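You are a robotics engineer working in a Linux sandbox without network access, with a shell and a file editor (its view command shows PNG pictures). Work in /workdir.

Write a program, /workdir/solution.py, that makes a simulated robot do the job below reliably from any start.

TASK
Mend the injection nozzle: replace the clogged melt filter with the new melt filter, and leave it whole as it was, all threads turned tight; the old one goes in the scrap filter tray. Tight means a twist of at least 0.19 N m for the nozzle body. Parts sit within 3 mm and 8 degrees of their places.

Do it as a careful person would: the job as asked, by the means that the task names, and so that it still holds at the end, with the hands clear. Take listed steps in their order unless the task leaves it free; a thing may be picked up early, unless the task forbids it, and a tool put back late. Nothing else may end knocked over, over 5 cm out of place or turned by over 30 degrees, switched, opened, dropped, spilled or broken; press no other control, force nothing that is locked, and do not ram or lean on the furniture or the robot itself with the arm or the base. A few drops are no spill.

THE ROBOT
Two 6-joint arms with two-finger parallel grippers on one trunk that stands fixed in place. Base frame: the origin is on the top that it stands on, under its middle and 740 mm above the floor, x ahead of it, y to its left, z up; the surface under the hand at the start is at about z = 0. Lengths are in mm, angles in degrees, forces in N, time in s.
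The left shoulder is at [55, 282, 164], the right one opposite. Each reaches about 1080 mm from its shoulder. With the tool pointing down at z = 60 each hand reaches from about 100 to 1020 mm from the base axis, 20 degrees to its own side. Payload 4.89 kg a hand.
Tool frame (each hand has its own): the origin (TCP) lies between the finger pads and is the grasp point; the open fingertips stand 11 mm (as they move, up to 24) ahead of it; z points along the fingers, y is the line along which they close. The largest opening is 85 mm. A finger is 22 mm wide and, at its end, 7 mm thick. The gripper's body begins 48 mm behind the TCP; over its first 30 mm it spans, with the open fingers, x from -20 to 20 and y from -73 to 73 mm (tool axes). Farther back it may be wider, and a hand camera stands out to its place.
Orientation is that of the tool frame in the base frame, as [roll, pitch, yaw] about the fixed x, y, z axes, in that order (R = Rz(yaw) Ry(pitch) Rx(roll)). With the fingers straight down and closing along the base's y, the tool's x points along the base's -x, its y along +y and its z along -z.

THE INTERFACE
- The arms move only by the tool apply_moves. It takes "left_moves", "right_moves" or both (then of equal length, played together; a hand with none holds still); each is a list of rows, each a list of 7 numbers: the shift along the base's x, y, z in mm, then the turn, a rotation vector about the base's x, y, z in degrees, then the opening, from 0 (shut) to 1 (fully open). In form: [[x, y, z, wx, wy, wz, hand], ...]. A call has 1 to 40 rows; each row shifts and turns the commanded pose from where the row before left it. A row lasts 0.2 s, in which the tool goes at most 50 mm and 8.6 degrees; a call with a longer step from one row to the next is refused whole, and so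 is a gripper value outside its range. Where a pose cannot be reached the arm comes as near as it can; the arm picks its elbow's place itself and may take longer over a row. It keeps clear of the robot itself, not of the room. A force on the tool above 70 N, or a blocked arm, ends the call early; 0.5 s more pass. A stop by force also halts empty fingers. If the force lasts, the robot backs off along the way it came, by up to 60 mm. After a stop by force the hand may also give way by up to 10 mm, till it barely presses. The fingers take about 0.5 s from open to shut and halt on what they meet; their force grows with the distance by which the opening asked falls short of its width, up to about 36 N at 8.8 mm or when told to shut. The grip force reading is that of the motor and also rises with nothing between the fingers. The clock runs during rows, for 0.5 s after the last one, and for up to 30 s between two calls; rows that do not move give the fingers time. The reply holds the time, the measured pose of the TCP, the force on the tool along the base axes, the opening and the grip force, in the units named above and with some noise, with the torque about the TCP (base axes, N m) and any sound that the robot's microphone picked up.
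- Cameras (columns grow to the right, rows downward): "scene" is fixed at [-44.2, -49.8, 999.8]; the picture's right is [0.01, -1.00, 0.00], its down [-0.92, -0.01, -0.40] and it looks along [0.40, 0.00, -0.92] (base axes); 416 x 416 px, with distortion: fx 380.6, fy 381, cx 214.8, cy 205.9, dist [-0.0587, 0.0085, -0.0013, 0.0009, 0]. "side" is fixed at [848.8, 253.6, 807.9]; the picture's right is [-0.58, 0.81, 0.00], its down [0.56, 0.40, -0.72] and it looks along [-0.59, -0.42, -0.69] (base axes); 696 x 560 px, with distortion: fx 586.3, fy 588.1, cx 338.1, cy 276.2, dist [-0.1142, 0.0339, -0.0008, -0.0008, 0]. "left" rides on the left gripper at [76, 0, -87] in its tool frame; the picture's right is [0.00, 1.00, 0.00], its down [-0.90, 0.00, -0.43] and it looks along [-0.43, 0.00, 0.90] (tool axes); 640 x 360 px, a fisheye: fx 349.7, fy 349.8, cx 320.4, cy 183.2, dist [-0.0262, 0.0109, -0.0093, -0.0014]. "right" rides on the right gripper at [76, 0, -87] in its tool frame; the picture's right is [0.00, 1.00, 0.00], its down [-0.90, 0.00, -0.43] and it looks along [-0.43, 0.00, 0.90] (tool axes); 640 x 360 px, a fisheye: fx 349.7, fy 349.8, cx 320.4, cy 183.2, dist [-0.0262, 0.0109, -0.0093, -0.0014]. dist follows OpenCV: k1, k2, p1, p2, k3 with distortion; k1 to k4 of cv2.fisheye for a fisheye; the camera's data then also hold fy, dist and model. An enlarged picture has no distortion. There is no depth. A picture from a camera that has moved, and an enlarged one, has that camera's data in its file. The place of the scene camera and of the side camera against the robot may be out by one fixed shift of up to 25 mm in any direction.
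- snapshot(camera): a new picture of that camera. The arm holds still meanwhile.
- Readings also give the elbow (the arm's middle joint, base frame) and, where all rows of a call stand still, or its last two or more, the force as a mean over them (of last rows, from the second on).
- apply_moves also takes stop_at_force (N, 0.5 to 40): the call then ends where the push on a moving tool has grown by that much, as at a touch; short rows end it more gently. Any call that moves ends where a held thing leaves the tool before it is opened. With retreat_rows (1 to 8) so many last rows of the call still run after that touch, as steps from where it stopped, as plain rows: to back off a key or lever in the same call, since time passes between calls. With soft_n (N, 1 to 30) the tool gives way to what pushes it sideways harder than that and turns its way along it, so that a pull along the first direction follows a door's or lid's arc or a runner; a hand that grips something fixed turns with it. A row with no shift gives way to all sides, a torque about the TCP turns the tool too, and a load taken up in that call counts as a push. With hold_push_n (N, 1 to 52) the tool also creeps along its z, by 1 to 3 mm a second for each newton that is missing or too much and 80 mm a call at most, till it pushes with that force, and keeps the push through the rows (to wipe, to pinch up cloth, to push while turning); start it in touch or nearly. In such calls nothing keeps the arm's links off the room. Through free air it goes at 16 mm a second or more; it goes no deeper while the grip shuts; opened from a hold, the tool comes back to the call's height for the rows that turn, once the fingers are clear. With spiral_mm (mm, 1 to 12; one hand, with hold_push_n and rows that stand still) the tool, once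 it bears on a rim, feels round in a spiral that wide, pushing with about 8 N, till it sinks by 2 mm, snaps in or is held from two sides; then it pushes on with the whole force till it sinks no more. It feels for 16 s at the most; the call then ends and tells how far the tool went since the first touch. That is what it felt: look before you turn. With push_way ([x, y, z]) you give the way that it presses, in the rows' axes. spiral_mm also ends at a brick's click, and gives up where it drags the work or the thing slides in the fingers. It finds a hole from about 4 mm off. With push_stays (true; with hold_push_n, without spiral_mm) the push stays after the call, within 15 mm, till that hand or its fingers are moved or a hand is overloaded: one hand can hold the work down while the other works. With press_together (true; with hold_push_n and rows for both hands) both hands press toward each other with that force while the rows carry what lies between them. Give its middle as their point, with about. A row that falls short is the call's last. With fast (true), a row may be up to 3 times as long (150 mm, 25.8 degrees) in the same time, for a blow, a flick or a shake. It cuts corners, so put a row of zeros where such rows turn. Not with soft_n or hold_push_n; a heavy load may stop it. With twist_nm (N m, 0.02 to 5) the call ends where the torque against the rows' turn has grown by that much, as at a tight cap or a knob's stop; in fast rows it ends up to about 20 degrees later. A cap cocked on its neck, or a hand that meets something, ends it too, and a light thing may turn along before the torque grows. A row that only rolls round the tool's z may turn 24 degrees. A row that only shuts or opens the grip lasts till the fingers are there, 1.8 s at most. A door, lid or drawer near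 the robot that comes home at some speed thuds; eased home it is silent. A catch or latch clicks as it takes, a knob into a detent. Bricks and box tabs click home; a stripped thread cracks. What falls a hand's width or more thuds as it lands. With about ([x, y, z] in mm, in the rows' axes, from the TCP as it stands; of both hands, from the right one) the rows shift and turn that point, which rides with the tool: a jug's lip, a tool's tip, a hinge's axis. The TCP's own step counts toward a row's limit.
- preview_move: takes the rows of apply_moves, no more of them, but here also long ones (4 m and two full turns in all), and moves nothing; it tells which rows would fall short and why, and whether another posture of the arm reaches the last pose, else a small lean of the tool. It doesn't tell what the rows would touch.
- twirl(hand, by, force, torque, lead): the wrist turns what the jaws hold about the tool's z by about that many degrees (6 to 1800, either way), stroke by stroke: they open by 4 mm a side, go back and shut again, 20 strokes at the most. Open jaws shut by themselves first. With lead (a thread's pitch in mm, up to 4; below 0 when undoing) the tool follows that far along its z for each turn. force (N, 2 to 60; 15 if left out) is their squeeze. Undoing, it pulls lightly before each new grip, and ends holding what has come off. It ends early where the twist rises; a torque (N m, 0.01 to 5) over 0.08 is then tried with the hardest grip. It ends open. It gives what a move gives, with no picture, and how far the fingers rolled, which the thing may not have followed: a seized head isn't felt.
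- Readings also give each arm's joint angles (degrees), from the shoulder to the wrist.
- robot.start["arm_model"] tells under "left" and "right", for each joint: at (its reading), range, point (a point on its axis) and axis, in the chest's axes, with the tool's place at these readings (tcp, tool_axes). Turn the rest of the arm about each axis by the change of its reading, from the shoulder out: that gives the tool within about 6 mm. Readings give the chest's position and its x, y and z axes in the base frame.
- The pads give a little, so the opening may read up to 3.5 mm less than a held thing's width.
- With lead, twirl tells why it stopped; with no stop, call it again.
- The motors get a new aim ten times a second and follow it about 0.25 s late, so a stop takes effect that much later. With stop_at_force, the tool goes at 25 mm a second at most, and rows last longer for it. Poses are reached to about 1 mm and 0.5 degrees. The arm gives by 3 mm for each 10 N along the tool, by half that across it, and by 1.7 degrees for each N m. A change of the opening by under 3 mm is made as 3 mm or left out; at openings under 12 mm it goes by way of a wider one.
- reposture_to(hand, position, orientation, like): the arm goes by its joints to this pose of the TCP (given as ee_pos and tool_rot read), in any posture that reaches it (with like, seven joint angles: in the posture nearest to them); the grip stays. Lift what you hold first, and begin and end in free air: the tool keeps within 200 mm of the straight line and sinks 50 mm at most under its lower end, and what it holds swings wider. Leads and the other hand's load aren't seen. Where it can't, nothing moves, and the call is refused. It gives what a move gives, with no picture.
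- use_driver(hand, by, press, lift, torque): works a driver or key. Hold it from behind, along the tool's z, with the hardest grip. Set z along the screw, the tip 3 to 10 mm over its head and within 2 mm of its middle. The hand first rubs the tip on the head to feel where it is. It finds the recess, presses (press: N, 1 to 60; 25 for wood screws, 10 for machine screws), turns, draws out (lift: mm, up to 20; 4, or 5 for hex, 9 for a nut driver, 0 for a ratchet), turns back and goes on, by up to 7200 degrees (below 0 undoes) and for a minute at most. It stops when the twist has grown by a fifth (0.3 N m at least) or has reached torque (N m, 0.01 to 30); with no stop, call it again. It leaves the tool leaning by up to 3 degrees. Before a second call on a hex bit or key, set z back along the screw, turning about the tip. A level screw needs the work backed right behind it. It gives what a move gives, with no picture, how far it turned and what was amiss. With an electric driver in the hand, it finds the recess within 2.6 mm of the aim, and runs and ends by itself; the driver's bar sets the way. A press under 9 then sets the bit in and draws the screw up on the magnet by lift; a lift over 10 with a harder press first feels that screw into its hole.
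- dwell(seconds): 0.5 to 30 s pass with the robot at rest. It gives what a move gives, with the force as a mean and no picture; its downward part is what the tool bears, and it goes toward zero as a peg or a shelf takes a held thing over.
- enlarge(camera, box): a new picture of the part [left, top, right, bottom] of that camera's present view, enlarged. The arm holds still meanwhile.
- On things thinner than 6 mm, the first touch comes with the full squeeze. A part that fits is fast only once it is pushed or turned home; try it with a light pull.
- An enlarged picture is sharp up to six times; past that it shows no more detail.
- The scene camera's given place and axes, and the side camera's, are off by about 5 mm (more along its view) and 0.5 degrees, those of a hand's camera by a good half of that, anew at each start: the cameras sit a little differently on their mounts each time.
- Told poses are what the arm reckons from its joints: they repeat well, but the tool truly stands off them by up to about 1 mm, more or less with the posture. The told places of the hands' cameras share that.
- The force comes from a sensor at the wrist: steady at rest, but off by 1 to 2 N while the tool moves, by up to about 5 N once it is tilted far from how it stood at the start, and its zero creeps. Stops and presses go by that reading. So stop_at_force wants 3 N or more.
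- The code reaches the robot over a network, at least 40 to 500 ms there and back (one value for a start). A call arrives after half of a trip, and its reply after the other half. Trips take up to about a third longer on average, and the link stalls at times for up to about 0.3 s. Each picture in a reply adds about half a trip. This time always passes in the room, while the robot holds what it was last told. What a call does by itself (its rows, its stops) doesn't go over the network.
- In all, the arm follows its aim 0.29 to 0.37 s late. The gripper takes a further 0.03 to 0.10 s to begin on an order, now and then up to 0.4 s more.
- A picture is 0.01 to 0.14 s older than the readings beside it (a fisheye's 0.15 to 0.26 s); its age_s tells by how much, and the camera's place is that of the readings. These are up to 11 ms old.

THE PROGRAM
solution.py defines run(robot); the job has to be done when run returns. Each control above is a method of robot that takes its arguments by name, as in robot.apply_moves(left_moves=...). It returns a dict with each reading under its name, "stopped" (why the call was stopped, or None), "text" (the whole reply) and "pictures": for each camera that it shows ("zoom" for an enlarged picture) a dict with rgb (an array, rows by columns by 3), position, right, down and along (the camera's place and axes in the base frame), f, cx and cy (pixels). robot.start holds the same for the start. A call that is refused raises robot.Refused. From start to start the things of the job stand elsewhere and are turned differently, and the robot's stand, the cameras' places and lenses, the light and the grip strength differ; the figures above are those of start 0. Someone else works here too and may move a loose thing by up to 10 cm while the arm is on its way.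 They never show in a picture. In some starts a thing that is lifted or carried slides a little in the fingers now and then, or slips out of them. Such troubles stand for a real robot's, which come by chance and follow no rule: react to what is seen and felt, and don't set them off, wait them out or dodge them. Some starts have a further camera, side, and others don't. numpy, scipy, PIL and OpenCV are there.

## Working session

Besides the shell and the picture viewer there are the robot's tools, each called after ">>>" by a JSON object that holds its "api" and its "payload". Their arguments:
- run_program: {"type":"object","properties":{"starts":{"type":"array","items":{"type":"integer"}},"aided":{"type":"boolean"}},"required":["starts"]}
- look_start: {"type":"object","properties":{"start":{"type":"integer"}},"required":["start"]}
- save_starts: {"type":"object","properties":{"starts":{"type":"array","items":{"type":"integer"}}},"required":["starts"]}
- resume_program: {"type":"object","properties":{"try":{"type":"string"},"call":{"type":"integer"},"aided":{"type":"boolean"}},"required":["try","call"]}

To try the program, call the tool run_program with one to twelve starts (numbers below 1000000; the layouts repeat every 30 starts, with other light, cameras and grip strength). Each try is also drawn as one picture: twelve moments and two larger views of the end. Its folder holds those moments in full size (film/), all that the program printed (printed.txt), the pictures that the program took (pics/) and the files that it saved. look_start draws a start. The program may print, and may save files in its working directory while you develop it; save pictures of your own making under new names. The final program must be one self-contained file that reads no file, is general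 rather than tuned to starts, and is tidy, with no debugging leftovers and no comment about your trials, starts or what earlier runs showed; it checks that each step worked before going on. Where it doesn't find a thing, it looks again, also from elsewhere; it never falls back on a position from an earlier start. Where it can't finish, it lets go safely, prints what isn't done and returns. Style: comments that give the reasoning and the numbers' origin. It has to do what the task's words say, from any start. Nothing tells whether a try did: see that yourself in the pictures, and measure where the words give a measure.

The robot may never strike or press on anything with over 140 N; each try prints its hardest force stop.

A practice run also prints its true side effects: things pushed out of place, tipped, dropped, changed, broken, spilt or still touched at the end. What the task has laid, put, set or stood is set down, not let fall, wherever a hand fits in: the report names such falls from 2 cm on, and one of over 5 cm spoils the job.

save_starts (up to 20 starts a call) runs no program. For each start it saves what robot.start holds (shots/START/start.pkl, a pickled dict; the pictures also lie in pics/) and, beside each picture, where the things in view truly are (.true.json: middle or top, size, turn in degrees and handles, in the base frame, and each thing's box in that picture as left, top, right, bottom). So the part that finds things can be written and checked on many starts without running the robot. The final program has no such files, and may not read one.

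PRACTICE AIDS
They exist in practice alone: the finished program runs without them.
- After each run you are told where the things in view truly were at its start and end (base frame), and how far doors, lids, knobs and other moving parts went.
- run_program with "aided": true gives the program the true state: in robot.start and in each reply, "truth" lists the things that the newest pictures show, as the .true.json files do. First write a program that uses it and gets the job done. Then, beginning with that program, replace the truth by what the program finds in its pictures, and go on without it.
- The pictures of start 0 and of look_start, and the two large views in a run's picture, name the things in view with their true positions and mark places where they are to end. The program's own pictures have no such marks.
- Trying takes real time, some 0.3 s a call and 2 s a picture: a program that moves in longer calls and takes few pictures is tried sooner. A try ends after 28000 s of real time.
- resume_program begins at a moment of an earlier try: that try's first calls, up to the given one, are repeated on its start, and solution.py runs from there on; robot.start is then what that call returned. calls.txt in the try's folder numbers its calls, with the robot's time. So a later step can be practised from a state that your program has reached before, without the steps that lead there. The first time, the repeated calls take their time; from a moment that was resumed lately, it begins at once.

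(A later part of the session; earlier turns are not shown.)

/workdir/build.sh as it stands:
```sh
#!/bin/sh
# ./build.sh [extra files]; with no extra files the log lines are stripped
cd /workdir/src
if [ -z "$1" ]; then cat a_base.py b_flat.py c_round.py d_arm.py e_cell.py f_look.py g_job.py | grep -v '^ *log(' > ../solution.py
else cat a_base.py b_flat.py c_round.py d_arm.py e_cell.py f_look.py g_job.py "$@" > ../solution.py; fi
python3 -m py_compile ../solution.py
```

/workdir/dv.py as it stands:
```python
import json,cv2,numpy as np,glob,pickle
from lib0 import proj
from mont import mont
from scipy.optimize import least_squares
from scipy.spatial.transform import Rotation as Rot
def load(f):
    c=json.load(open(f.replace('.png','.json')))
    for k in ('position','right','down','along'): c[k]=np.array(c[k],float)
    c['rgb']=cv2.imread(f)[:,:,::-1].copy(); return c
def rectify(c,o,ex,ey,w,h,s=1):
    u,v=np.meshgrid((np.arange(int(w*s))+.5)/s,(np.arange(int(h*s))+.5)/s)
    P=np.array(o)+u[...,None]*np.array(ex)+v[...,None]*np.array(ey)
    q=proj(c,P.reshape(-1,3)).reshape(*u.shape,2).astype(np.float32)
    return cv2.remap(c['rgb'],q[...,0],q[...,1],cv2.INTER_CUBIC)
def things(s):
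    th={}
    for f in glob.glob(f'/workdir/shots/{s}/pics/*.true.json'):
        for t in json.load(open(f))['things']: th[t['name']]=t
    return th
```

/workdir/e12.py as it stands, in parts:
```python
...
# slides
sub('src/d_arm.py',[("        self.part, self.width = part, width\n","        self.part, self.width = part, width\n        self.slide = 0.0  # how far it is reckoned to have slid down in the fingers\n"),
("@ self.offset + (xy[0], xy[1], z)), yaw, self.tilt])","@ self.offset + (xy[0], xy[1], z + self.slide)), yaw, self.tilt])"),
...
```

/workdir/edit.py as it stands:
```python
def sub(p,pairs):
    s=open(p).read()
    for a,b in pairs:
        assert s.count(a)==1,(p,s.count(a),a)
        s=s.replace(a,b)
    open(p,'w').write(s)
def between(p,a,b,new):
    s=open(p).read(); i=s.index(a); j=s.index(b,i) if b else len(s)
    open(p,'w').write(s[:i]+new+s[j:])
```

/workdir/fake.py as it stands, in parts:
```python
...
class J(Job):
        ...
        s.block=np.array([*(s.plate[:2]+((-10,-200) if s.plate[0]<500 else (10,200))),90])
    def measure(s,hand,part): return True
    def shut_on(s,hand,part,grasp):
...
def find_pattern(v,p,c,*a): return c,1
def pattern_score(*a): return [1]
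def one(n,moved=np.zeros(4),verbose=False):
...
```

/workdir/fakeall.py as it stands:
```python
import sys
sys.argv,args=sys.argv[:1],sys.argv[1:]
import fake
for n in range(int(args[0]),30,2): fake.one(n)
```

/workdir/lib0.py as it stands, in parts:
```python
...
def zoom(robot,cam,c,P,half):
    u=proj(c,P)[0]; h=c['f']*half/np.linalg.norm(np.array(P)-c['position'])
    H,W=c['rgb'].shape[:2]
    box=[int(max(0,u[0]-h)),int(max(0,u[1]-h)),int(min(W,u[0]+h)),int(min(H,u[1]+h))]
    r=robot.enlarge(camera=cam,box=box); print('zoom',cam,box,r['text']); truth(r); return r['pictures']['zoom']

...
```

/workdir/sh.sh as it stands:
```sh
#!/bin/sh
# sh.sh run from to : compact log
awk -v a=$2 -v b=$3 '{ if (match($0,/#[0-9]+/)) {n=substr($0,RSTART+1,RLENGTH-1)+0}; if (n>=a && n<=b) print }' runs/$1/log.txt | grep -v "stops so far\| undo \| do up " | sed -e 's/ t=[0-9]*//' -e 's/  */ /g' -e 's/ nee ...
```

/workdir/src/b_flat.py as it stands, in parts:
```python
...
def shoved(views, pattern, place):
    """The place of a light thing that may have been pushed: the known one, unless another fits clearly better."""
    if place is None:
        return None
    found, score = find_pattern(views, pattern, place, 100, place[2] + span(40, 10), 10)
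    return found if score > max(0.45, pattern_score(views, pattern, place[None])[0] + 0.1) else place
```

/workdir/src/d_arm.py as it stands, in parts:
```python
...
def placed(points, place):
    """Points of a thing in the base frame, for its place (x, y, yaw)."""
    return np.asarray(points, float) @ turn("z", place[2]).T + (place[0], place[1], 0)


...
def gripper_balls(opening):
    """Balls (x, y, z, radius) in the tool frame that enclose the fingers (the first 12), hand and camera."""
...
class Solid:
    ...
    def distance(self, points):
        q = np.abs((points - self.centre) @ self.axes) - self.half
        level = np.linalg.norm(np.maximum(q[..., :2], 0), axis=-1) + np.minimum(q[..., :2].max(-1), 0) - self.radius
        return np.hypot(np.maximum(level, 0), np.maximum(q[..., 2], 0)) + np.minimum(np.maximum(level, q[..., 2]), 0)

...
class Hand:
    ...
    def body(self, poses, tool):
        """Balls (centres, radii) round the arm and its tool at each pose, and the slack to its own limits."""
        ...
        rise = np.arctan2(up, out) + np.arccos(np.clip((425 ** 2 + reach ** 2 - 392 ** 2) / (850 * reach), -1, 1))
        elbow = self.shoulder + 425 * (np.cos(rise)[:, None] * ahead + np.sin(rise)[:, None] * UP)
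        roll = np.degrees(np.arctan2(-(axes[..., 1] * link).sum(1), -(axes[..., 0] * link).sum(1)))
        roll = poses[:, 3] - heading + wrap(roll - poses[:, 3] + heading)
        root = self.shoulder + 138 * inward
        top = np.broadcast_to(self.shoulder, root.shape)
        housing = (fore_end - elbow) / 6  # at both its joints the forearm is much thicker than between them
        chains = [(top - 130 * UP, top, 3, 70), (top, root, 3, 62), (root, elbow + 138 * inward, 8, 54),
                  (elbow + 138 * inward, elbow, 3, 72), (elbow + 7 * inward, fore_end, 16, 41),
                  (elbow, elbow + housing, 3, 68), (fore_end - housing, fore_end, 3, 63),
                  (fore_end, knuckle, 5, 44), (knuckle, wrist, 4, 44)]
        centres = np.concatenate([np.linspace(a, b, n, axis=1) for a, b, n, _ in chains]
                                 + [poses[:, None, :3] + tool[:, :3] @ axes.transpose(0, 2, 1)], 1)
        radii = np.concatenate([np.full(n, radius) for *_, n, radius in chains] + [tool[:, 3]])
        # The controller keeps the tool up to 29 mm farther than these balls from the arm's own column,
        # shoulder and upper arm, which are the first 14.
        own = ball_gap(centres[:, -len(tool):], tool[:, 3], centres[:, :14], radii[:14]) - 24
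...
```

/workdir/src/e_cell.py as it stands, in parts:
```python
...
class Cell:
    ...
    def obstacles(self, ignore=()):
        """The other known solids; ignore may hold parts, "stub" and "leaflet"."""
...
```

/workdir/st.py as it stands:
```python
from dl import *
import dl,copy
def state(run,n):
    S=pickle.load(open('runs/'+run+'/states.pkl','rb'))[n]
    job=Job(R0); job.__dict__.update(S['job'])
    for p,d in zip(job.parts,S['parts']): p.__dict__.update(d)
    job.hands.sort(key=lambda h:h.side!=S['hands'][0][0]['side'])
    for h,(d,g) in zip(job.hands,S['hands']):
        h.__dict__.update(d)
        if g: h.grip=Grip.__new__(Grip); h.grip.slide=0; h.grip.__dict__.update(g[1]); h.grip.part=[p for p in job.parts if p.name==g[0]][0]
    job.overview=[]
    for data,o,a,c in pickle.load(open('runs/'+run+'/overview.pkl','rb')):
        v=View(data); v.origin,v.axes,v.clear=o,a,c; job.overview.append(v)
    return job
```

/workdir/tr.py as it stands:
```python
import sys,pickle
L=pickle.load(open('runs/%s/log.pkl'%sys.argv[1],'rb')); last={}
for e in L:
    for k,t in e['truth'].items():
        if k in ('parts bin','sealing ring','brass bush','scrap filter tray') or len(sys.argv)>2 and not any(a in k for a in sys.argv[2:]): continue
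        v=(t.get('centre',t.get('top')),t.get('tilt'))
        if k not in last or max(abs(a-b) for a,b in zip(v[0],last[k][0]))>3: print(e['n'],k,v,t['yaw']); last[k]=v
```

```bash
cd /workdir && ./sh.sh 050_start75 243 460 | grep -v "leaflet\|burnt\|candidates\|descent\|hexagon\|lifted" | cut -c1-120 | head -48; python3 - <<'E'
from edit import *
sub('fake.py',[("    def measure(s,hand,part): return True","    def measure(s,hand,part): part.yaw_score=1; return True"),("def pattern_score(*a)","def shoved(v,p,c): return c\ndef pattern_score(*a)")])
E
```

```text
#243 parking new filter [549.8 447.7 34.2 37.5 -45.2]
#250 lowered new filter -0.92 [549.6 448.8 32.4 37.3 -44.9] [ 1.3 -1.8 3. ] 17.80 True
#253 measured new filter [566.3 460.1 0. ] 0.56 off [-0.1 -1.5 0. ]
#259 measured new filter [567.3 463. 0. ] 0.54 off [1. 2.9 0. ]
#264 took new filter 17.80 [-0.2 0.4 0.1 -0.3 0. ] [-0.2 -0.2 0. ]
#271 lowered new filter 14.10 [851.3 190. 99.2 -6.8 0.1] [-0.4 -1.7 -1.4] 17.80 True
 #272 apply_moves ['the left tool went since the first touch: [-1.3, -0.1, 0]']
 #272 STOP stopped in row 10 (left hand): it sank and bears again, or is held from two sides; the commanded pose is now 
#272 spiral 0.21 [-1.5 -1.1 0.2 0.1 -1.1] [-0.3 0.2 0.2]
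#275 measured new filter [850.6 191.2 42. ] 0.51 off [-1. 0.5 0. ]
#275 STEP screw_on_body
#281 took nozzle body 34.40 [-0.1 0.2 0.8 0.2 -0.2] [ 0. -0.4 -0.1]
#302 found nozzle body [778.8 438.3 16.2 282.8 -2.8] 0.42
#310 took nozzle body 34.40 [-0.9 -0.2 0.3 -0.2 -0.3] [-1.5 -0.4 0.7]
#311 parking nozzle body [951.2 315. 56.2 -74.4 -45.3]
#315 lowered nozzle body 1.72 [952.3 315.3 57. -74.4 -45.1] [ 1.7 -0.4 -3.9] 34.40 True
#318 measured nozzle body [958.6 300. 0. ] 0.59 off [1. 3.9 0. ]
#322 measured nozzle body [957.8 302.4 0. ] 0.77 off [-0.9 2.4 0. ]
#327 took nozzle body 34.80 [-0.7 -0.4 0.2 -0.1 -0.4] [ 0.3 -0.7 0. ]
#328 parking nozzle body [ 776.2 430. 64.2 -123.4 9.6]
#332 lowered nozzle body -0.30 [ 776.5 431.2 62.9 -123.2 9.8] [ 0. -0.3 -3. ] 34.80 True
#335 measured nozzle body [777. 431.9 0. ] 0.74 off [ 0. -0.1 0. ]
#339 measured nozzle body [776.6 431.4 0. ] 0.70 off [-0.4 -0.5 0. ]
#342 took nozzle body 34.80 [-0.5 0.2 0.4 -0. 0.1] [-0.9 -0.2 0.7]
#350 lowered nozzle body 11.60 [852.4 190.8 121. 146.8 -0.2] [ 0.2 0. -4.8] 34.80 True
 #351 apply_moves ['the left tool went since the first touch: [0, -2.6, -11.8]']
 #351 STOP stopped in row 10 (left hand): it sank and bears again, or is held from two sides; the commanded pose is now 
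#351 spiral -0.20 [ 0.8 -2.1 -0.2 -0.6 -0.3] [ 0. -0.6 -2.8]
#354 measured nozzle body [851.5 190.5 46. ] 0.69 off [-0.1 -0.1 0. ]
#358 measured nozzle body [851.4 190.3 46. ] 0.70 off [-0.2 -0.4 0. ]
#361 took nozzle body 34.40 [-0.7 -1.2 0.3 -0.1 0.1] [-2.5 -2.7 1.2]
#367 took nozzle body 34.80 [-1.2 -0.9 0.3 -0. 0. ] [-4.5 -2.2 0.3]
#372 took nozzle body 34.80 [-0.6 -1.4 -0.1 -0.1 -0.2] [-3.9 -1.7 -0.2]
#378 took nozzle body 34.40 [-0.8 -1. 0.3 0.3 0.2] [-2.9 -3.3 0.4]
#384 measured nozzle body [850.9 190.9 40. ] 0.67 off [-0.8 0.2 0. ]
#384 tight 0.34
#384 STEP slide_on_band
 #389 apply_moves ['the left forearm leant on something, up to 9 N']
#391 took heater band 42.50 [ 0.1 0. 2.1 0.2 -0.1] [-0.3 -0.3 2.4]
#412 found heater band [770.8 434.3 19.6 342. -0.1] 0.47
#419 took heater band 42.50 [0.1 0.4 2.3 0.2 0.3] [ 0.5 -0.5 2.3]
#420 parking heater band [781.3 421.4 30.5 116.6 -44.7]
#424 lowered heater band 0.47 [782. 422.2 30. 116.7 -44.7] [-1. -0.6 2.2] 42.50 True
#427 measured heater band [778. 430. 0.] 0.62 off [ 0.6 -1.5 0. ]
#427 terminal 351.00 0.01 was -54.81
#430 terminal 74.00 0.71
#434 measured heater band [780.1 429.4 0. ] 0.53 off [ 2.1 -0.6 0. ]
#434 terminal 76.00 0.79 was 74.00
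```

View /workdir/runs/050_start75/film.png

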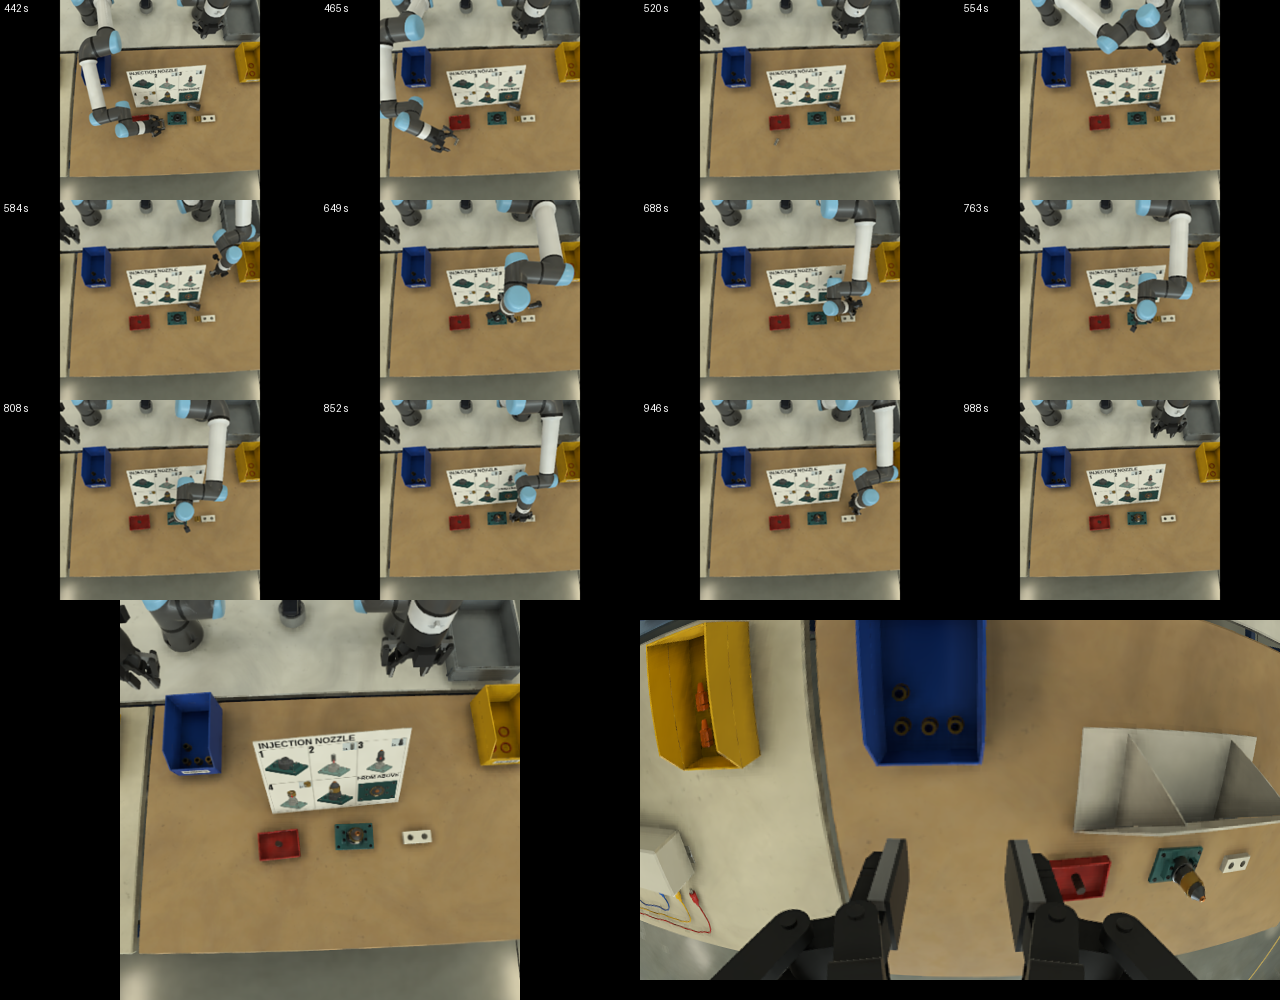

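```bash
cd /workdir && grep -l "leant" runs/029_*/log.txt runs/030_*/log.txt runs/04*/log.txt; (timeout 570 python3 fakeall.py 0 > f0.txt 2>&1 & timeout 570 python3 fakeall.py 1 > f1.txt 2>&1; wait); cat f0.txt f1.txt | cut -c1-110 | awk '{print $1,$2,$3,$10,$NF}' | tr '\n' ';'
```

```text
runs/043_start65/log.txt
runs/048_start75/log.txt
0 ok left 9 [];2 ok left 9 [];4 ok left 9 [];6 ok left 8 [];8 ok left 9 [];10 ok left 9 [];12 ok left 9 [];14 ok left 9 [];16 ok left 9 [];18 ok left 9 [];20 ok left 9 [];22 ok left 9 [];24 ok left 9 [];26 ok left 9 [];28 ok left 9 [];1 ok left 9 [];3 ok left 9 [];5 ok left 9 [];7 ok left 9 [];9 ok left 9 [];11 ok left 9 [];13 ok left 9 [];15 ok left 9 [];17 ok left 9 [];19 ok left 8 [];21 ok left 8 [];23 ok left 9 [];25 ok left 9 [];27 ok left 9 [];29 ok left 9 [];
```

```bash
cd /workdir && grep -B3 "leant" runs/043_start65/log.txt | cut -c1-170; python3 tr.py 043_start65 "nozzle leaflet"; ./build.sh && cp solution.py solution_plain_1.py && wc -l solution.py && awk 'length>120 {print FNR": "length}' solution.py; python3 -m pyflakes solution.py 2>&1 | head; grep -n "log(" solution.py | grep -v "np.log\|math.log"
```

```text
#204 t=420 lifted new filter [ 0.1 -1.4 -0.2] 18.00 None
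#204 t=420 parking new filter [1015.   381.2   31.   -40.1  -54.1]
#204 t=420 travel left [1015.   381.2   45.   -40.1  -54.1] room 11.21 need 10.21 tries 32 wait 0 start 12.00
   #207 apply_moves ['the left upper arm leant on something, up to 6 N']
   #208 apply_moves ['the left upper arm leant on something, up to 28 N']
#208 t=436 lowered new filter 0.86 [1015.6  381.2   30.8  -40.2  -54.2] [-0.5 -2.7  0.9] 18.00 True
   #209 apply_moves ['the left upper arm leant on something, up to 21 N']
--
#219 t=451 took new filter 17.50 [ 0.2 -0.4  0.4  0.2  0.1] [ 0.2 -2.9  1.6]
#220 t=452 lifted new filter [ 0.6 -2.9  0.1] 17.50 None
#220 t=452 travel left [849.9 188.8 115.4 -21.9 -39.9] room 12.00 need 11.00 tries 35 wait 0 start 12.00
   #222 apply_moves ['the left forearm leant on something, up to 5 N']
   #223 apply_moves ['the left forearm leant on something, up to 11 N']
   #224 apply_moves ['the left forearm leant on something, up to 11 N']
   #225 apply_moves ['the left forearm leant on something, up to 5 N']
--
#300 t=622 found heater band [785.4 296.7  20.4 235.4  -0.4] 0.60   TRUE [788.0, 296.0, 20.0] yaw 146.0 tilt 90
#300 t=622 burnt 0.00
#301 t=626 travel left [828.7 359.6  92.5  55.4  45. ] room 12.00 need 11.00 tries 61 wait 0 start 12.00
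   #303 apply_moves ['the left upper arm leant on something, up to 10 N']
   #304 apply_moves ['the left upper arm leant on something, up to 8 N']
3 nozzle leaflet ([626.0, 151.0, 133.0], 0) 110.0
211 nozzle leaflet ([635.0, 144.0, 133.0], 0) 110.0
228 nozzle leaflet ([621.0, 141.0, 133.0], 0) 112.0
1786 solution.py
python3.13: No module named pyflakes
```

```bash
cd /workdir && cat > t20.py <<'E'
from st import *
import pickle
S=pickle.load(open('runs/043_start65/states.pkl','rb')); print(list(S))
j=state('043_start65',150); h=j.hands[0]; print(j.leaflet)
for pose,leaf in (([1015.6,381.2,30.8,-40.2,-54.2],(626,151,110)),([849.9,188.8,85,-21.9,-39.9],(635,144,110)),([800,320,30,55.4,45],(621,141,112))):
    c,r,s=h.body(np.array([pose],float),gripper_balls(40)); c=c[0]
    for name,L in (('est',j.leaflet),('true',np.array([*placed([0,2,0],leaf)[:2],leaf[2]]))):
        keep=j.leaflet; j.leaflet=L
        sol=[o for o in j.obstacles(j.parts) if o.half[0] in (217,115)]; j.leaflet=keep
        d=np.min([o.distance(c) for o in sol],0)-r
        k=np.argsort(d[:53])[:4]; print(name,[(int(i),round(d[i]),c[i].round().tolist()) for i in k])
    print('elbow',c[16].round(),'upper end',c[13].round(),'lowest arm',(c[6:39,2]-r[6:39]).min().round(), 'slack',s)
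E
python3 t20.py; ls runs/043_start65/film | head -20
```

```text
[0, 27, 42, 69, 98, 111, 140, 150, 228, 273, 283, 336]
[621. 149. 110.]
est [(14, 10, [475.0, 394.0, 326.0]), (13, 28, [475.0, 394.0, 326.0]), (12, 34, [421.0, 379.0, 303.0]), (11, 69, [367.0, 363.0, 280.0])]
true [(14, 10, [475.0, 394.0, 326.0]), (13, 28, [475.0, 394.0, 326.0]), (12, 36, [421.0, 379.0, 303.0]), (15, 70, [457.0, 460.0, 326.0])]
elbow [438. 527. 326.] upper end [475. 394. 326.] lowest arm 48.0 slack [92.73]
est [(43, 3, [628.0, 251.0, 209.0]), (44, 3, [628.0, 251.0, 209.0]), (36, 14, [588.0, 382.0, 253.0]), (42, 14, [630.0, 283.0, 209.0])]
true [(43, -5, [628.0, 251.0, 209.0]), (44, -5, [628.0, 251.0, 209.0]), (42, 6, [630.0, 283.0, 209.0]), (36, 8, [588.0, 382.0, 253.0])]
elbow [349. 403. 475.] upper end [341. 265. 475.] lowest arm 110.0 slack [157.65]
est [(14, 40, [451.0, 362.0, 372.0]), (13, 58, [451.0, 362.0, 372.0]), (12, 63, [400.0, 351.0, 342.0]), (15, 77, [437.0, 430.0, 372.0])]
true [(14, 41, [451.0, 362.0, 372.0]), (13, 59, [451.0, 362.0, 372.0]), (12, 60, [400.0, 351.0, 342.0]), (15, 83, [437.0, 430.0, 372.0])]
elbow [423. 497. 372.] upper end [451. 362. 372.] lowest arm 110.0 slack [62.38]
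00_0s.png
01_24s.png
02_66s.png
03_92s.png
04_120s.png
05_151s.png
06_208s.png
07_268s.png
08_345s.png
09_436s.png
10_570s.png
11_706s.png
```

```bash
cd /workdir && python3 - <<'E'
from edit import *
sub('src/d_arm.py',[("(elbow + 138 * inward, elbow, 3, 72)","(elbow + 158 * inward, elbow, 3, 72)")])
E
(timeout 570 python3 fakeall.py 0 > f0.txt 2>&1 & timeout 570 python3 fakeall.py 1 > f1.txt 2>&1; wait); cat f0.txt f1.txt | cut -c1-110 | awk '{print $1,$2,$10,$NF}' | tr '\n' ';'; ./build.sh && cp solution.py solution_plain_1.py
```

```text
0 ok 9 [];2 ok 9 [];4 ok 9 [];6 ok 8 [];8 ok 9 [];10 ok 9 [];12 ok 9 [];14 ok 9 [];16 ok 9 [];18 ok 9 [];20 ok 9 [];22 ok 9 [];24 ok 9 [];26 ok 9 [];28 ok 9 [];1 ok 9 [];3 ok 9 [];5 ok 9 [];7 ok 9 [];9 ok 9 [];11 ok 9 [];13 ok 9 [];15 ok 9 [];17 ok 9 [];19 ok 8 [];21 ok 8 [];23 ok 9 [];25 ok 9 [];27 ok 9 [];29 ok 9 [];
```

>>> {"api": "run_program", "payload": {"starts": [132,133,134,135,136,137,138,139,140,141,142,143]}}

```text
start 132: the program ran to its end; ended at 428 s after 182 calls; force stops 0; side effects: none; picture: runs/051_start132/film.png
truly, at the start (base frame, mm): new melt filter middle [834.0, 259.0, 23.0], turned 36.0 degrees; heater band middle [753.0, 190.0, 78.0], turned 90.0 degrees; nozzle body middle [750.0, 190.0, 85.0], turned 90.0 degrees; scrap top [749.0, -64.0, 4.0], turned 116.0 degrees; nozzle leaflet middle [474.0, 278.0, 133.0], turned 102.0 degrees; filter block middle [760.0, 390.0, 9.0], turned 90.0 degrees; scrap filter tray middle [749.0, -64.0, 13.0], turned 116.0 degrees; brass bush middle [474.0, -290.0, 15.0], turned 0.0 degrees; brass bush middle [476.0, -329.0, 15.0], turned 0.0 degrees; parts bin middle [400.0, -330.0, 60.0], turned 91.0 degrees; brass bush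 middle [476.0, -371.0, 15.0], turned 0.0 degrees
truly, at the end (base frame, mm): new melt filter middle [750.0, 190.0, 65.0], turned 31.0 degrees; heater band middle [753.0, 190.0, 78.0], turned 92.0 degrees; nozzle body middle [750.0, 190.0, 85.0], turned 87.0 degrees; clogged melt filter middle [750.0, -67.0, 27.0], turned 72.0 degrees; scrap top [750.0, -64.0, 4.0], turned 116.0 degrees; nozzle leaflet middle [474.0, 278.0, 133.0], turned 102.0 degrees; parts bin middle [400.0, -330.0, 60.0], turned 91.0 degrees; brass bush middle [474.0, -290.0, 15.0], turned 0.0 degrees; brass bush middle [476.0, -329.0, 15.0], turned 0.0 degrees; brass bush middle [476.0, -371.0, 15.0], turned 0.0 degrees; brass bush middle [424.0, -372.0, 15.0], turned 0.0 degrees

start 133: the program ran to its end; ended at 497 s after 208 calls; force stops 0; side effects: none; picture: runs/051_start133/film.png
truly, at the start (base frame, mm): new melt filter middle [949.0, 191.0, 23.0], turned 92.0 degrees; heater band middle [853.0, 190.0, 78.0], turned 90.0 degrees; nozzle body middle [850.0, 190.0, 85.0], turned 90.0 degrees; scrap top [1003.0, 43.0, 4.0], turned 110.0 degrees; nozzle leaflet middle [681.0, 102.0, 133.0], turned 84.0 degrees; brass bush middle [574.0, -290.0, 15.0], turned 0.0 degrees; parts bin middle [500.0, -330.0, 60.0], turned 91.0 degrees; brass bush middle [576.0, -329.0, 15.0], turned 0.0 degrees; parts bin middle [500.0, 710.0, 60.0], turned 91.0 degrees; brass bush middle [576.0, -371.0, 15.0], turned 0.0 degrees; brass bush middle [524.0, -372.0, 15.0], turned 0.0 degrees
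truly, at the end (base frame, mm): new melt filter middle [850.0, 190.0, 65.0], turned 92.0 degrees; heater band middle [853.0, 191.0, 78.0], turned 93.0 degrees; nozzle body middle [850.0, 190.0, 85.0], turned 88.0 degrees; clogged melt filter middle [997.0, 61.0, 27.0], turned 115.0 degrees; scrap top [1003.0, 43.0, 4.0], turned 110.0 degrees; nozzle leaflet middle [681.0, 102.0, 133.0], turned 84.0 degrees; brass bush middle [574.0, -290.0, 15.0], turned 0.0 degrees; parts bin middle [500.0, -330.0, 60.0], turned 91.0 degrees; brass bush middle [576.0, -329.0, 15.0], turned 0.0 degrees; brass bush middle [576.0, -371.0, 15.0], turned 0.0 degrees; brass bush middle [524.0, -372.0, 15.0], turned 0.0 degrees

start 134: the program ran to its end; ended at 573 s after 283 calls; force stops 0; side effects: none; picture: runs/051_start134/film.png
truly, at the start (base frame, mm): new melt filter middle [93.0, -154.0, 23.0], turned 7.0 degrees; heater band middle [197.0, 10.0, 78.0], turned -90.0 degrees; nozzle body middle [200.0, 10.0, 85.0], turned -90.0 degrees; scrap top [162.0, 212.0, 4.0], turned -85.0 degrees; nozzle leaflet middle [474.0, 15.0, 133.0], turned -70.0 degrees
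truly, at the end (base frame, mm): new melt filter middle [200.0, 10.0, 65.0], turned -27.0 degrees; heater band middle [197.0, 10.0, 78.0], turned 90.0 degrees; nozzle body middle [200.0, 10.0, 85.0], turned -88.0 degrees; clogged melt filter middle [164.0, 193.0, 27.0], turned -84.0 degrees; scrap top [162.0, 212.0, 4.0], turned -85.0 degrees; parts bin middle [550.0, -510.0, 60.0], turned -89.0 degrees; sealing ring middle [489.0, -536.0, 8.0], turned 180.0 degrees

start 135: the program ran to its end; ended at 458 s after 203 calls; force stops 0; side effects: none; picture: runs/051_start135/film.png
truly, at the start (base frame, mm): new melt filter middle [856.0, 92.0, 23.0], turned 145.0 degrees; heater band middle [853.0, 190.0, 78.0], turned 90.0 degrees; nozzle body middle [850.0, 190.0, 85.0], turned 90.0 degrees; scrap top [869.0, -53.0, 4.0], turned 94.0 degrees; parts bin middle [500.0, -330.0, 60.0], turned 91.0 degrees; brass bush middle [574.0, -290.0, 15.0], turned 0.0 degrees; nozzle leaflet middle [669.0, 132.0, 133.0], turned 93.0 degrees; brass bush middle [576.0, -329.0, 15.0], turned 0.0 degrees
truly, at the end (base frame, mm): new melt filter middle [850.0, 190.0, 65.0], turned 151.0 degrees; heater band middle [852.0, 190.0, 78.0], turned 87.0 degrees; nozzle body middle [850.0, 190.0, 85.0], turned 89.0 degrees; clogged melt filter middle [866.0, -52.0, 27.0], turned 76.0 degrees; scrap top [869.0, -53.0, 4.0], turned 94.0 degrees; parts bin middle [500.0, -330.0, 60.0], turned 91.0 degrees; nozzle leaflet middle [669.0, 132.0, 133.0], turned 93.0 degrees; brass bush middle [574.0, -290.0, 15.0], turned 0.0 degrees; brass bush middle [576.0, -329.0, 15.0], turned 0.0 degrees; brass bush middle [524.0, -372.0, 15.0], turned 0.0 degrees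; brass bush middle [576.0, -371.0, 15.0], turned 0.0 degrees

start 136: the program ran to its end; ended at 372 s after 183 calls; force stops 0; side effects: none; picture: runs/051_start136/film.png
truly, at the start (base frame, mm): new melt filter middle [310.0, -158.0, 23.0], turned 47.0 degrees; heater band middle [247.0, -90.0, 78.0], turned -90.0 degrees; nozzle body middle [250.0, -90.0, 85.0], turned -90.0 degrees; scrap top [177.0, 118.0, 4.0], turned -61.0 degrees; nozzle leaflet middle [534.0, -149.0, 133.0], turned -79.0 degrees; sealing ring middle [541.0, -582.0, 8.0], turned -180.0 degrees; parts bin middle [600.0, -610.0, 60.0], turned -89.0 degrees; sealing ring middle [602.0, -581.0, 8.0], turned 180.0 degrees; filter block middle [240.0, -290.0, 9.0], turned -90.0 degrees; sealing ring middle [540.0, -636.0, 8.0], turned -180.0 degrees; sealing ring middle [599.0, -638.0, 8.0], turned 180.0 degrees
truly, at the end (base frame, mm): new melt filter middle [250.0, -90.0, 65.0], turned 46.0 degrees; heater band middle [247.0, -90.0, 78.0], turned -90.0 degrees; nozzle body middle [250.0, -90.0, 85.0], turned -89.0 degrees; clogged melt filter middle [180.0, 119.0, 27.0], turned -79.0 degrees; scrap top [177.0, 118.0, 4.0], turned -61.0 degrees; nozzle leaflet middle [534.0, -149.0, 133.0], turned -79.0 degrees; sealing ring middle [541.0, -582.0, 8.0], turned -180.0 degrees; parts bin middle [600.0, -610.0, 60.0], turned -89.0 degrees; sealing ring middle [602.0, -581.0, 8.0], turned 180.0 degrees; filter block middle [240.0, -290.0, 9.0], turned -90.0 degrees; sealing ring middle [540.0, -636.0, 8.0], turned -180.0 degrees; parts bin middle [600.0, 430.0, 60.0], turned -89.0 degrees; sealing ring middle [599.0, -638.0, 8.0], turned 180.0 degrees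; brass bush middle [526.0, 390.0, 15.0], turned -180.0 degrees; brass bush middle [524.0, 429.0, 15.0], turned -180.0 degrees

start 137: the program ran to its end; ended at 363 s after 180 calls; force stops 0; side effects: none; picture: runs/051_start137/film.png
truly, at the start (base frame, mm): new melt filter middle [123.0, -48.0, 23.0], turned -76.0 degrees; heater band middle [247.0, 10.0, 78.0], turned -90.0 degrees; nozzle body middle [250.0, 10.0, 85.0], turned -90.0 degrees; scrap top [196.0, 194.0, 4.0], turned -57.0 degrees; nozzle leaflet middle [517.0, 146.0, 133.0], turned -80.0 degrees; parts bin middle [600.0, 530.0, 60.0], turned -89.0 degrees; brass bush middle [524.0, 529.0, 15.0], turned -180.0 degrees
truly, at the end (base frame, mm): new melt filter middle [250.0, 10.0, 65.0], turned -57.0 degrees; heater band middle [248.0, 10.0, 78.0], turned -90.0 degrees; nozzle body middle [250.0, 10.0, 85.0], turned -87.0 degrees; clogged melt filter middle [198.0, 195.0, 27.0], turned -70.0 degrees; scrap top [196.0, 194.0, 4.0], turned -57.0 degrees; nozzle leaflet middle [517.0, 146.0, 133.0], turned -80.0 degrees

start 138: the program ran to its end; ended at 371 s after 181 calls; force stops 0; side effects: none; picture: runs/051_start138/film.png
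truly, at the start (base frame, mm): new melt filter middle [194.0, -137.0, 23.0], turned 80.0 degrees; heater band middle [197.0, -40.0, 78.0], turned -90.0 degrees; nozzle body middle [200.0, -40.0, 85.0], turned -90.0 degrees; scrap top [66.0, 177.0, 4.0], turned -62.0 degrees; nozzle leaflet middle [366.0, -1.0, 133.0], turned -85.0 degrees; parts bin middle [550.0, -560.0, 60.0], turned -89.0 degrees; parts bin middle [550.0, 480.0, 60.0], turned -89.0 degrees; brass bush middle [474.0, 479.0, 15.0], turned 180.0 degrees; sealing ring middle [549.0, -588.0, 8.0], turned 180.0 degrees; sealing ring middle [489.0, -586.0, 8.0], turned 180.0 degrees; brass bush middle [526.0, 522.0, 15.0], turned 180.0 degrees
truly, at the end (base frame, mm): new melt filter middle [200.0, -40.0, 65.0], turned 87.0 degrees; heater band middle [197.0, -40.0, 78.0], turned -90.0 degrees; nozzle body middle [200.0, -40.0, 85.0], turned -91.0 degrees; clogged melt filter middle [55.0, 169.0, 27.0], turned -77.0 degrees; scrap top [66.0, 177.0, 4.0], turned -62.0 degrees; parts bin middle [550.0, 480.0, 60.0], turned -89.0 degrees

start 139: the program ran to its end; ended at 381 s after 181 calls; force stops 0; side effects: none; picture: runs/051_start139/film.png
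truly, at the start (base frame, mm): new melt filter middle [276.0, -217.0, 23.0], turned -90.0 degrees; heater band middle [297.0, -140.0, 78.0], turned -90.0 degrees; nozzle body middle [300.0, -140.0, 85.0], turned -90.0 degrees; scrap top [184.0, -16.0, 4.0], turned -76.0 degrees; nozzle leaflet middle [558.0, -15.0, 133.0], turned -74.0 degrees; filter block middle [290.0, -340.0, 9.0], turned -90.0 degrees
truly, at the end (base frame, mm): new melt filter middle [300.0, -140.0, 65.0], turned -79.0 degrees; heater band middle [298.0, -140.0, 78.0], turned -90.0 degrees; nozzle body middle [300.0, -140.0, 85.0], turned -86.0 degrees; clogged melt filter middle [183.0, -11.0, 27.0], turned -63.0 degrees; scrap top [184.0, -16.0, 4.0], turned -76.0 degrees; brass bush middle [576.0, 340.0, 15.0], turned -180.0 degrees; parts bin middle [650.0, 380.0, 60.0], turned -89.0 degrees; brass bush middle [574.0, 379.0, 15.0], turned -180.0 degrees; brass bush middle [574.0, 421.0, 15.0], turned -180.0 degrees; nozzle leaflet middle [558.0, -15.0, 133.0], turned -74.0 degrees

start 140: the program ran to its end; ended at 352 s after 184 calls; force stops 0; side effects: none; picture: runs/051_start140/film.png
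truly, at the start (base frame, mm): new melt filter middle [186.0, 22.0, 23.0], turned -145.0 degrees; heater band middle [297.0, -40.0, 78.0], turned -90.0 degrees; nozzle body middle [300.0, -40.0, 85.0], turned -90.0 degrees; scrap top [342.0, 127.0, 4.0], turned -64.0 degrees; nozzle leaflet middle [572.0, -104.0, 133.0], turned -83.0 degrees; scrap filter tray middle [342.0, 127.0, 13.0], turned -64.0 degrees; brass bush middle [576.0, 440.0, 15.0], turned 180.0 degrees; filter block middle [290.0, -240.0, 9.0], turned -90.0 degrees; parts bin middle [650.0, 480.0, 60.0], turned -89.0 degrees; brass bush middle [574.0, 479.0, 15.0], turned 180.0 degrees
truly, at the end (base frame, mm): new melt filter middle [300.0, -40.0, 65.0], turned -139.0 degrees; heater band middle [298.0, -40.0, 78.0], turned -90.0 degrees; nozzle body middle [300.0, -40.0, 85.0], turned -97.0 degrees; clogged melt filter middle [343.0, 128.0, 27.0], turned -71.0 degrees; scrap top [342.0, 127.0, 4.0], turned -64.0 degrees; nozzle leaflet middle [572.0, -104.0, 133.0], turned -83.0 degrees

start 141: the program ran to its end; ended at 353 s after 184 calls; force stops 0; side effects: none; picture: runs/051_start141/film.png
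truly, at the start (base frame, mm): new melt filter middle [246.0, -87.0, 23.0], turned 1.0 degrees; heater band middle [297.0, -40.0, 78.0], turned -90.0 degrees; nozzle body middle [300.0, -40.0, 85.0], turned -90.0 degrees; scrap top [193.0, 197.0, 4.0], turned -107.0 degrees; nozzle leaflet middle [608.0, -60.0, 133.0], turned -107.0 degrees; brass bush middle [576.0, 440.0, 15.0], turned 180.0 degrees; brass bush middle [574.0, 479.0, 15.0], turned 180.0 degrees; parts bin middle [650.0, 480.0, 60.0], turned -89.0 degrees; brass bush middle [574.0, 520.0, 15.0], turned 180.0 degrees; brass bush middle [626.0, 522.0, 15.0], turned 180.0 degrees
truly, at the end (base frame, mm): new melt filter middle [300.0, -40.0, 65.0], turned 8.0 degrees; heater band middle [297.0, -41.0, 78.0], turned -91.0 degrees; nozzle body middle [300.0, -40.0, 85.0], turned -91.0 degrees; clogged melt filter middle [191.0, 195.0, 27.0], turned -72.0 degrees; scrap top [193.0, 197.0, 4.0], turned -107.0 degrees; nozzle leaflet middle [608.0, -60.0, 133.0], turned -107.0 degrees

start 142: the program ran to its end; ended at 418 s after 181 calls; force stops 0; side effects: none; picture: runs/051_start142/film.png
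truly, at the start (base frame, mm): new melt filter middle [246.0, -37.0, 23.0], turned -102.0 degrees; heater band middle [297.0, -140.0, 78.0], turned -90.0 degrees; nozzle body middle [300.0, -140.0, 85.0], turned -90.0 degrees; scrap top [347.0, 127.0, 4.0], turned -75.0 degrees; parts bin middle [650.0, -660.0, 60.0], turned -89.0 degrees; sealing ring middle [651.0, -632.0, 8.0], turned 180.0 degrees; sealing ring middle [591.0, -632.0, 8.0], turned 180.0 degrees; sealing ring middle [589.0, -686.0, 8.0], turned 180.0 degrees; sealing ring middle [649.0, -688.0, 8.0], turned 180.0 degrees; nozzle leaflet middle [556.0, -81.0, 133.0], turned -93.0 degrees; scrap filter tray middle [347.0, 127.0, 13.0], turned -75.0 degrees
truly, at the end (base frame, mm): new melt filter middle [300.0, -140.0, 65.0], turned -105.0 degrees; heater band middle [297.0, -141.0, 78.0], turned -90.0 degrees; nozzle body middle [300.0, -140.0, 85.0], turned -83.0 degrees; clogged melt filter middle [348.0, 128.0, 27.0], turned -62.0 degrees; scrap top [347.0, 127.0, 4.0], turned -75.0 degrees; parts bin middle [650.0, -660.0, 60.0], turned -89.0 degrees; sealing ring middle [651.0, -632.0, 8.0], turned 180.0 degrees; sealing ring middle [591.0, -632.0, 8.0], turned 180.0 degrees; sealing ring middle [589.0, -686.0, 8.0], turned 180.0 degrees; sealing ring middle [649.0, -688.0, 8.0], turned 180.0 degrees; brass bush middle [576.0, 340.0, 15.0], turned 180.0 degrees; parts bin middle [650.0, 380.0, 60.0], turned -89.0 degrees; brass bush middle [574.0, 379.0, 15.0], turned 180.0 degrees; brass bush middle [574.0, 420.0, 15.0], turned 180.0 degrees

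start 143: the program ran to its end; ended at 387 s after 185 calls; force stops 0; side effects: none; picture: runs/051_start143/film.png
truly, at the start (base frame, mm): new melt filter middle [312.0, -108.0, 23.0], turned 135.0 degrees; heater band middle [247.0, -90.0, 78.0], turned -90.0 degrees; nozzle body middle [250.0, -90.0, 85.0], turned -90.0 degrees; scrap top [209.0, 153.0, 4.0], turned -98.0 degrees; nozzle leaflet middle [474.0, -59.0, 133.0], turned -82.0 degrees
truly, at the end (base frame, mm): new melt filter middle [250.0, -90.0, 65.0], turned 131.0 degrees; heater band middle [247.0, -90.0, 78.0], turned -90.0 degrees; nozzle body middle [250.0, -90.0, 85.0], turned -91.0 degrees; clogged melt filter middle [214.0, 152.0, 27.0], turned -69.0 degrees; scrap top [209.0, 153.0, 4.0], turned -98.0 degrees; nozzle leaflet middle [474.0, -59.0, 133.0], turned -82.0 degrees; parts bin middle [600.0, 430.0, 60.0], turned -89.0 degrees; brass bush middle [526.0, 390.0, 15.0], turned -180.0 degrees; brass bush middle [524.0, 429.0, 15.0], turned -180.0 degrees
```

```bash
cd /workdir; ls runs/051_start134/pics/*zoom.png | wc -l; python3 - <<'E'
import glob,cv2,numpy as np
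F=sorted(glob.glob('runs/051_start134/pics/*zoom.png'),key=lambda f:int(f.split('/')[-1].split('_')[0]))
ims=[]
for f in F:
    im=cv2.resize((255*(cv2.imread(f)/255.)**.7).astype(np.uint8),(150,150),interpolation=cv2.INTER_AREA); cv2.putText(im,f.split('/')[-1].split('_')[0],(2,14),0,.5,(0,255,255),1); ims.append(im)
while len(ims)%10: ims.append(ims[0]*0)
cv2.imwrite('v/a.png',np.vstack([np.hstack(ims[i:i+10]) for i in range(0,len(ims),10)]))
E
```

```text
35
```

View /workdir/v/a.png

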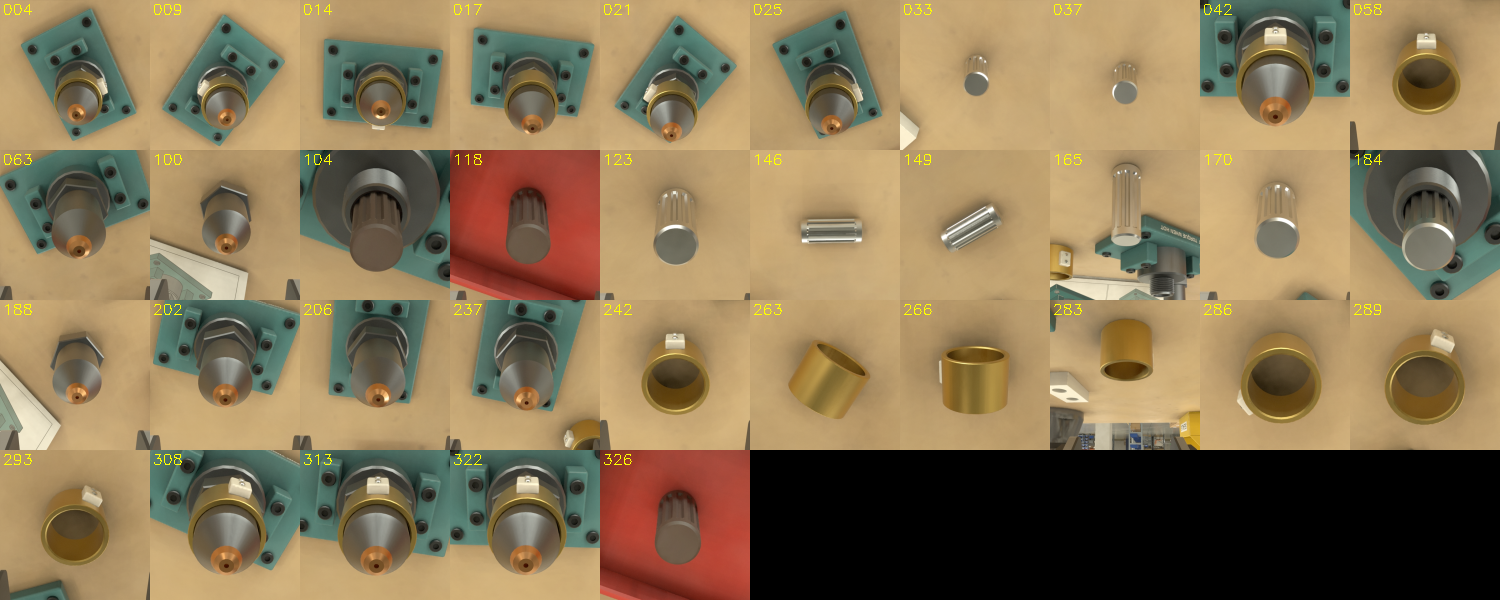

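```bash
cd /workdir && ls runs/051_start134/ && ls runs/051_start134/pics | head -150 && cat runs/051_start134/printed.txt | head -50; cmp solution.py solution_plain_1.py && echo same
```

```text
calls.txt
film
film.png
pics
printed.txt
solution.py
000_left.json
000_left.png
000_right.json
000_right.png
000_scene.json
000_scene.png
000_side.json
000_side.png
003_left.json
003_left.png
004_zoom.json
004_zoom.png
008_left.json
008_left.png
009_zoom.json
009_zoom.png
013_left.json
013_left.png
014_zoom.json
014_zoom.png
017_zoom.json
017_zoom.png
021_zoom.json
021_zoom.png
025_zoom.json
025_zoom.png
033_zoom.json
033_zoom.png
037_zoom.json
037_zoom.png
042_zoom.json
042_zoom.png
058_zoom.json
058_zoom.png
063_zoom.json
063_zoom.png
100_zoom.json
100_zoom.png
104_zoom.json
104_zoom.png
113_left.json
113_left.png
118_zoom.json
118_zoom.png
123_zoom.json
123_zoom.png
135_left.json
135_left.png
139_left.json
139_left.png
142_left.json
142_left.png
146_zoom.json
146_zoom.png
149_zoom.json
149_zoom.png
165_zoom.json
165_zoom.png
170_zoom.json
170_zoom.png
184_zoom.json
184_zoom.png
188_zoom.json
188_zoom.png
202_zoom.json
202_zoom.png
206_zoom.json
206_zoom.png
237_zoom.json
237_zoom.png
242_zoom.json
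242_zoom.png
253_left.json
253_left.png
256_left.json
256_left.png
260_left.json
260_left.png
263_zoom.json
263_zoom.png
266_zoom.json
266_zoom.png
283_zoom.json
283_zoom.png
286_zoom.json
286_zoom.png
289_zoom.json
289_zoom.png
293_zoom.json
293_zoom.png
308_zoom.json
308_zoom.png
313_zoom.json
313_zoom.png
322_zoom.json
322_zoom.png
325_left.json
325_left.png
326_zoom.json
326_zoom.png
same
```

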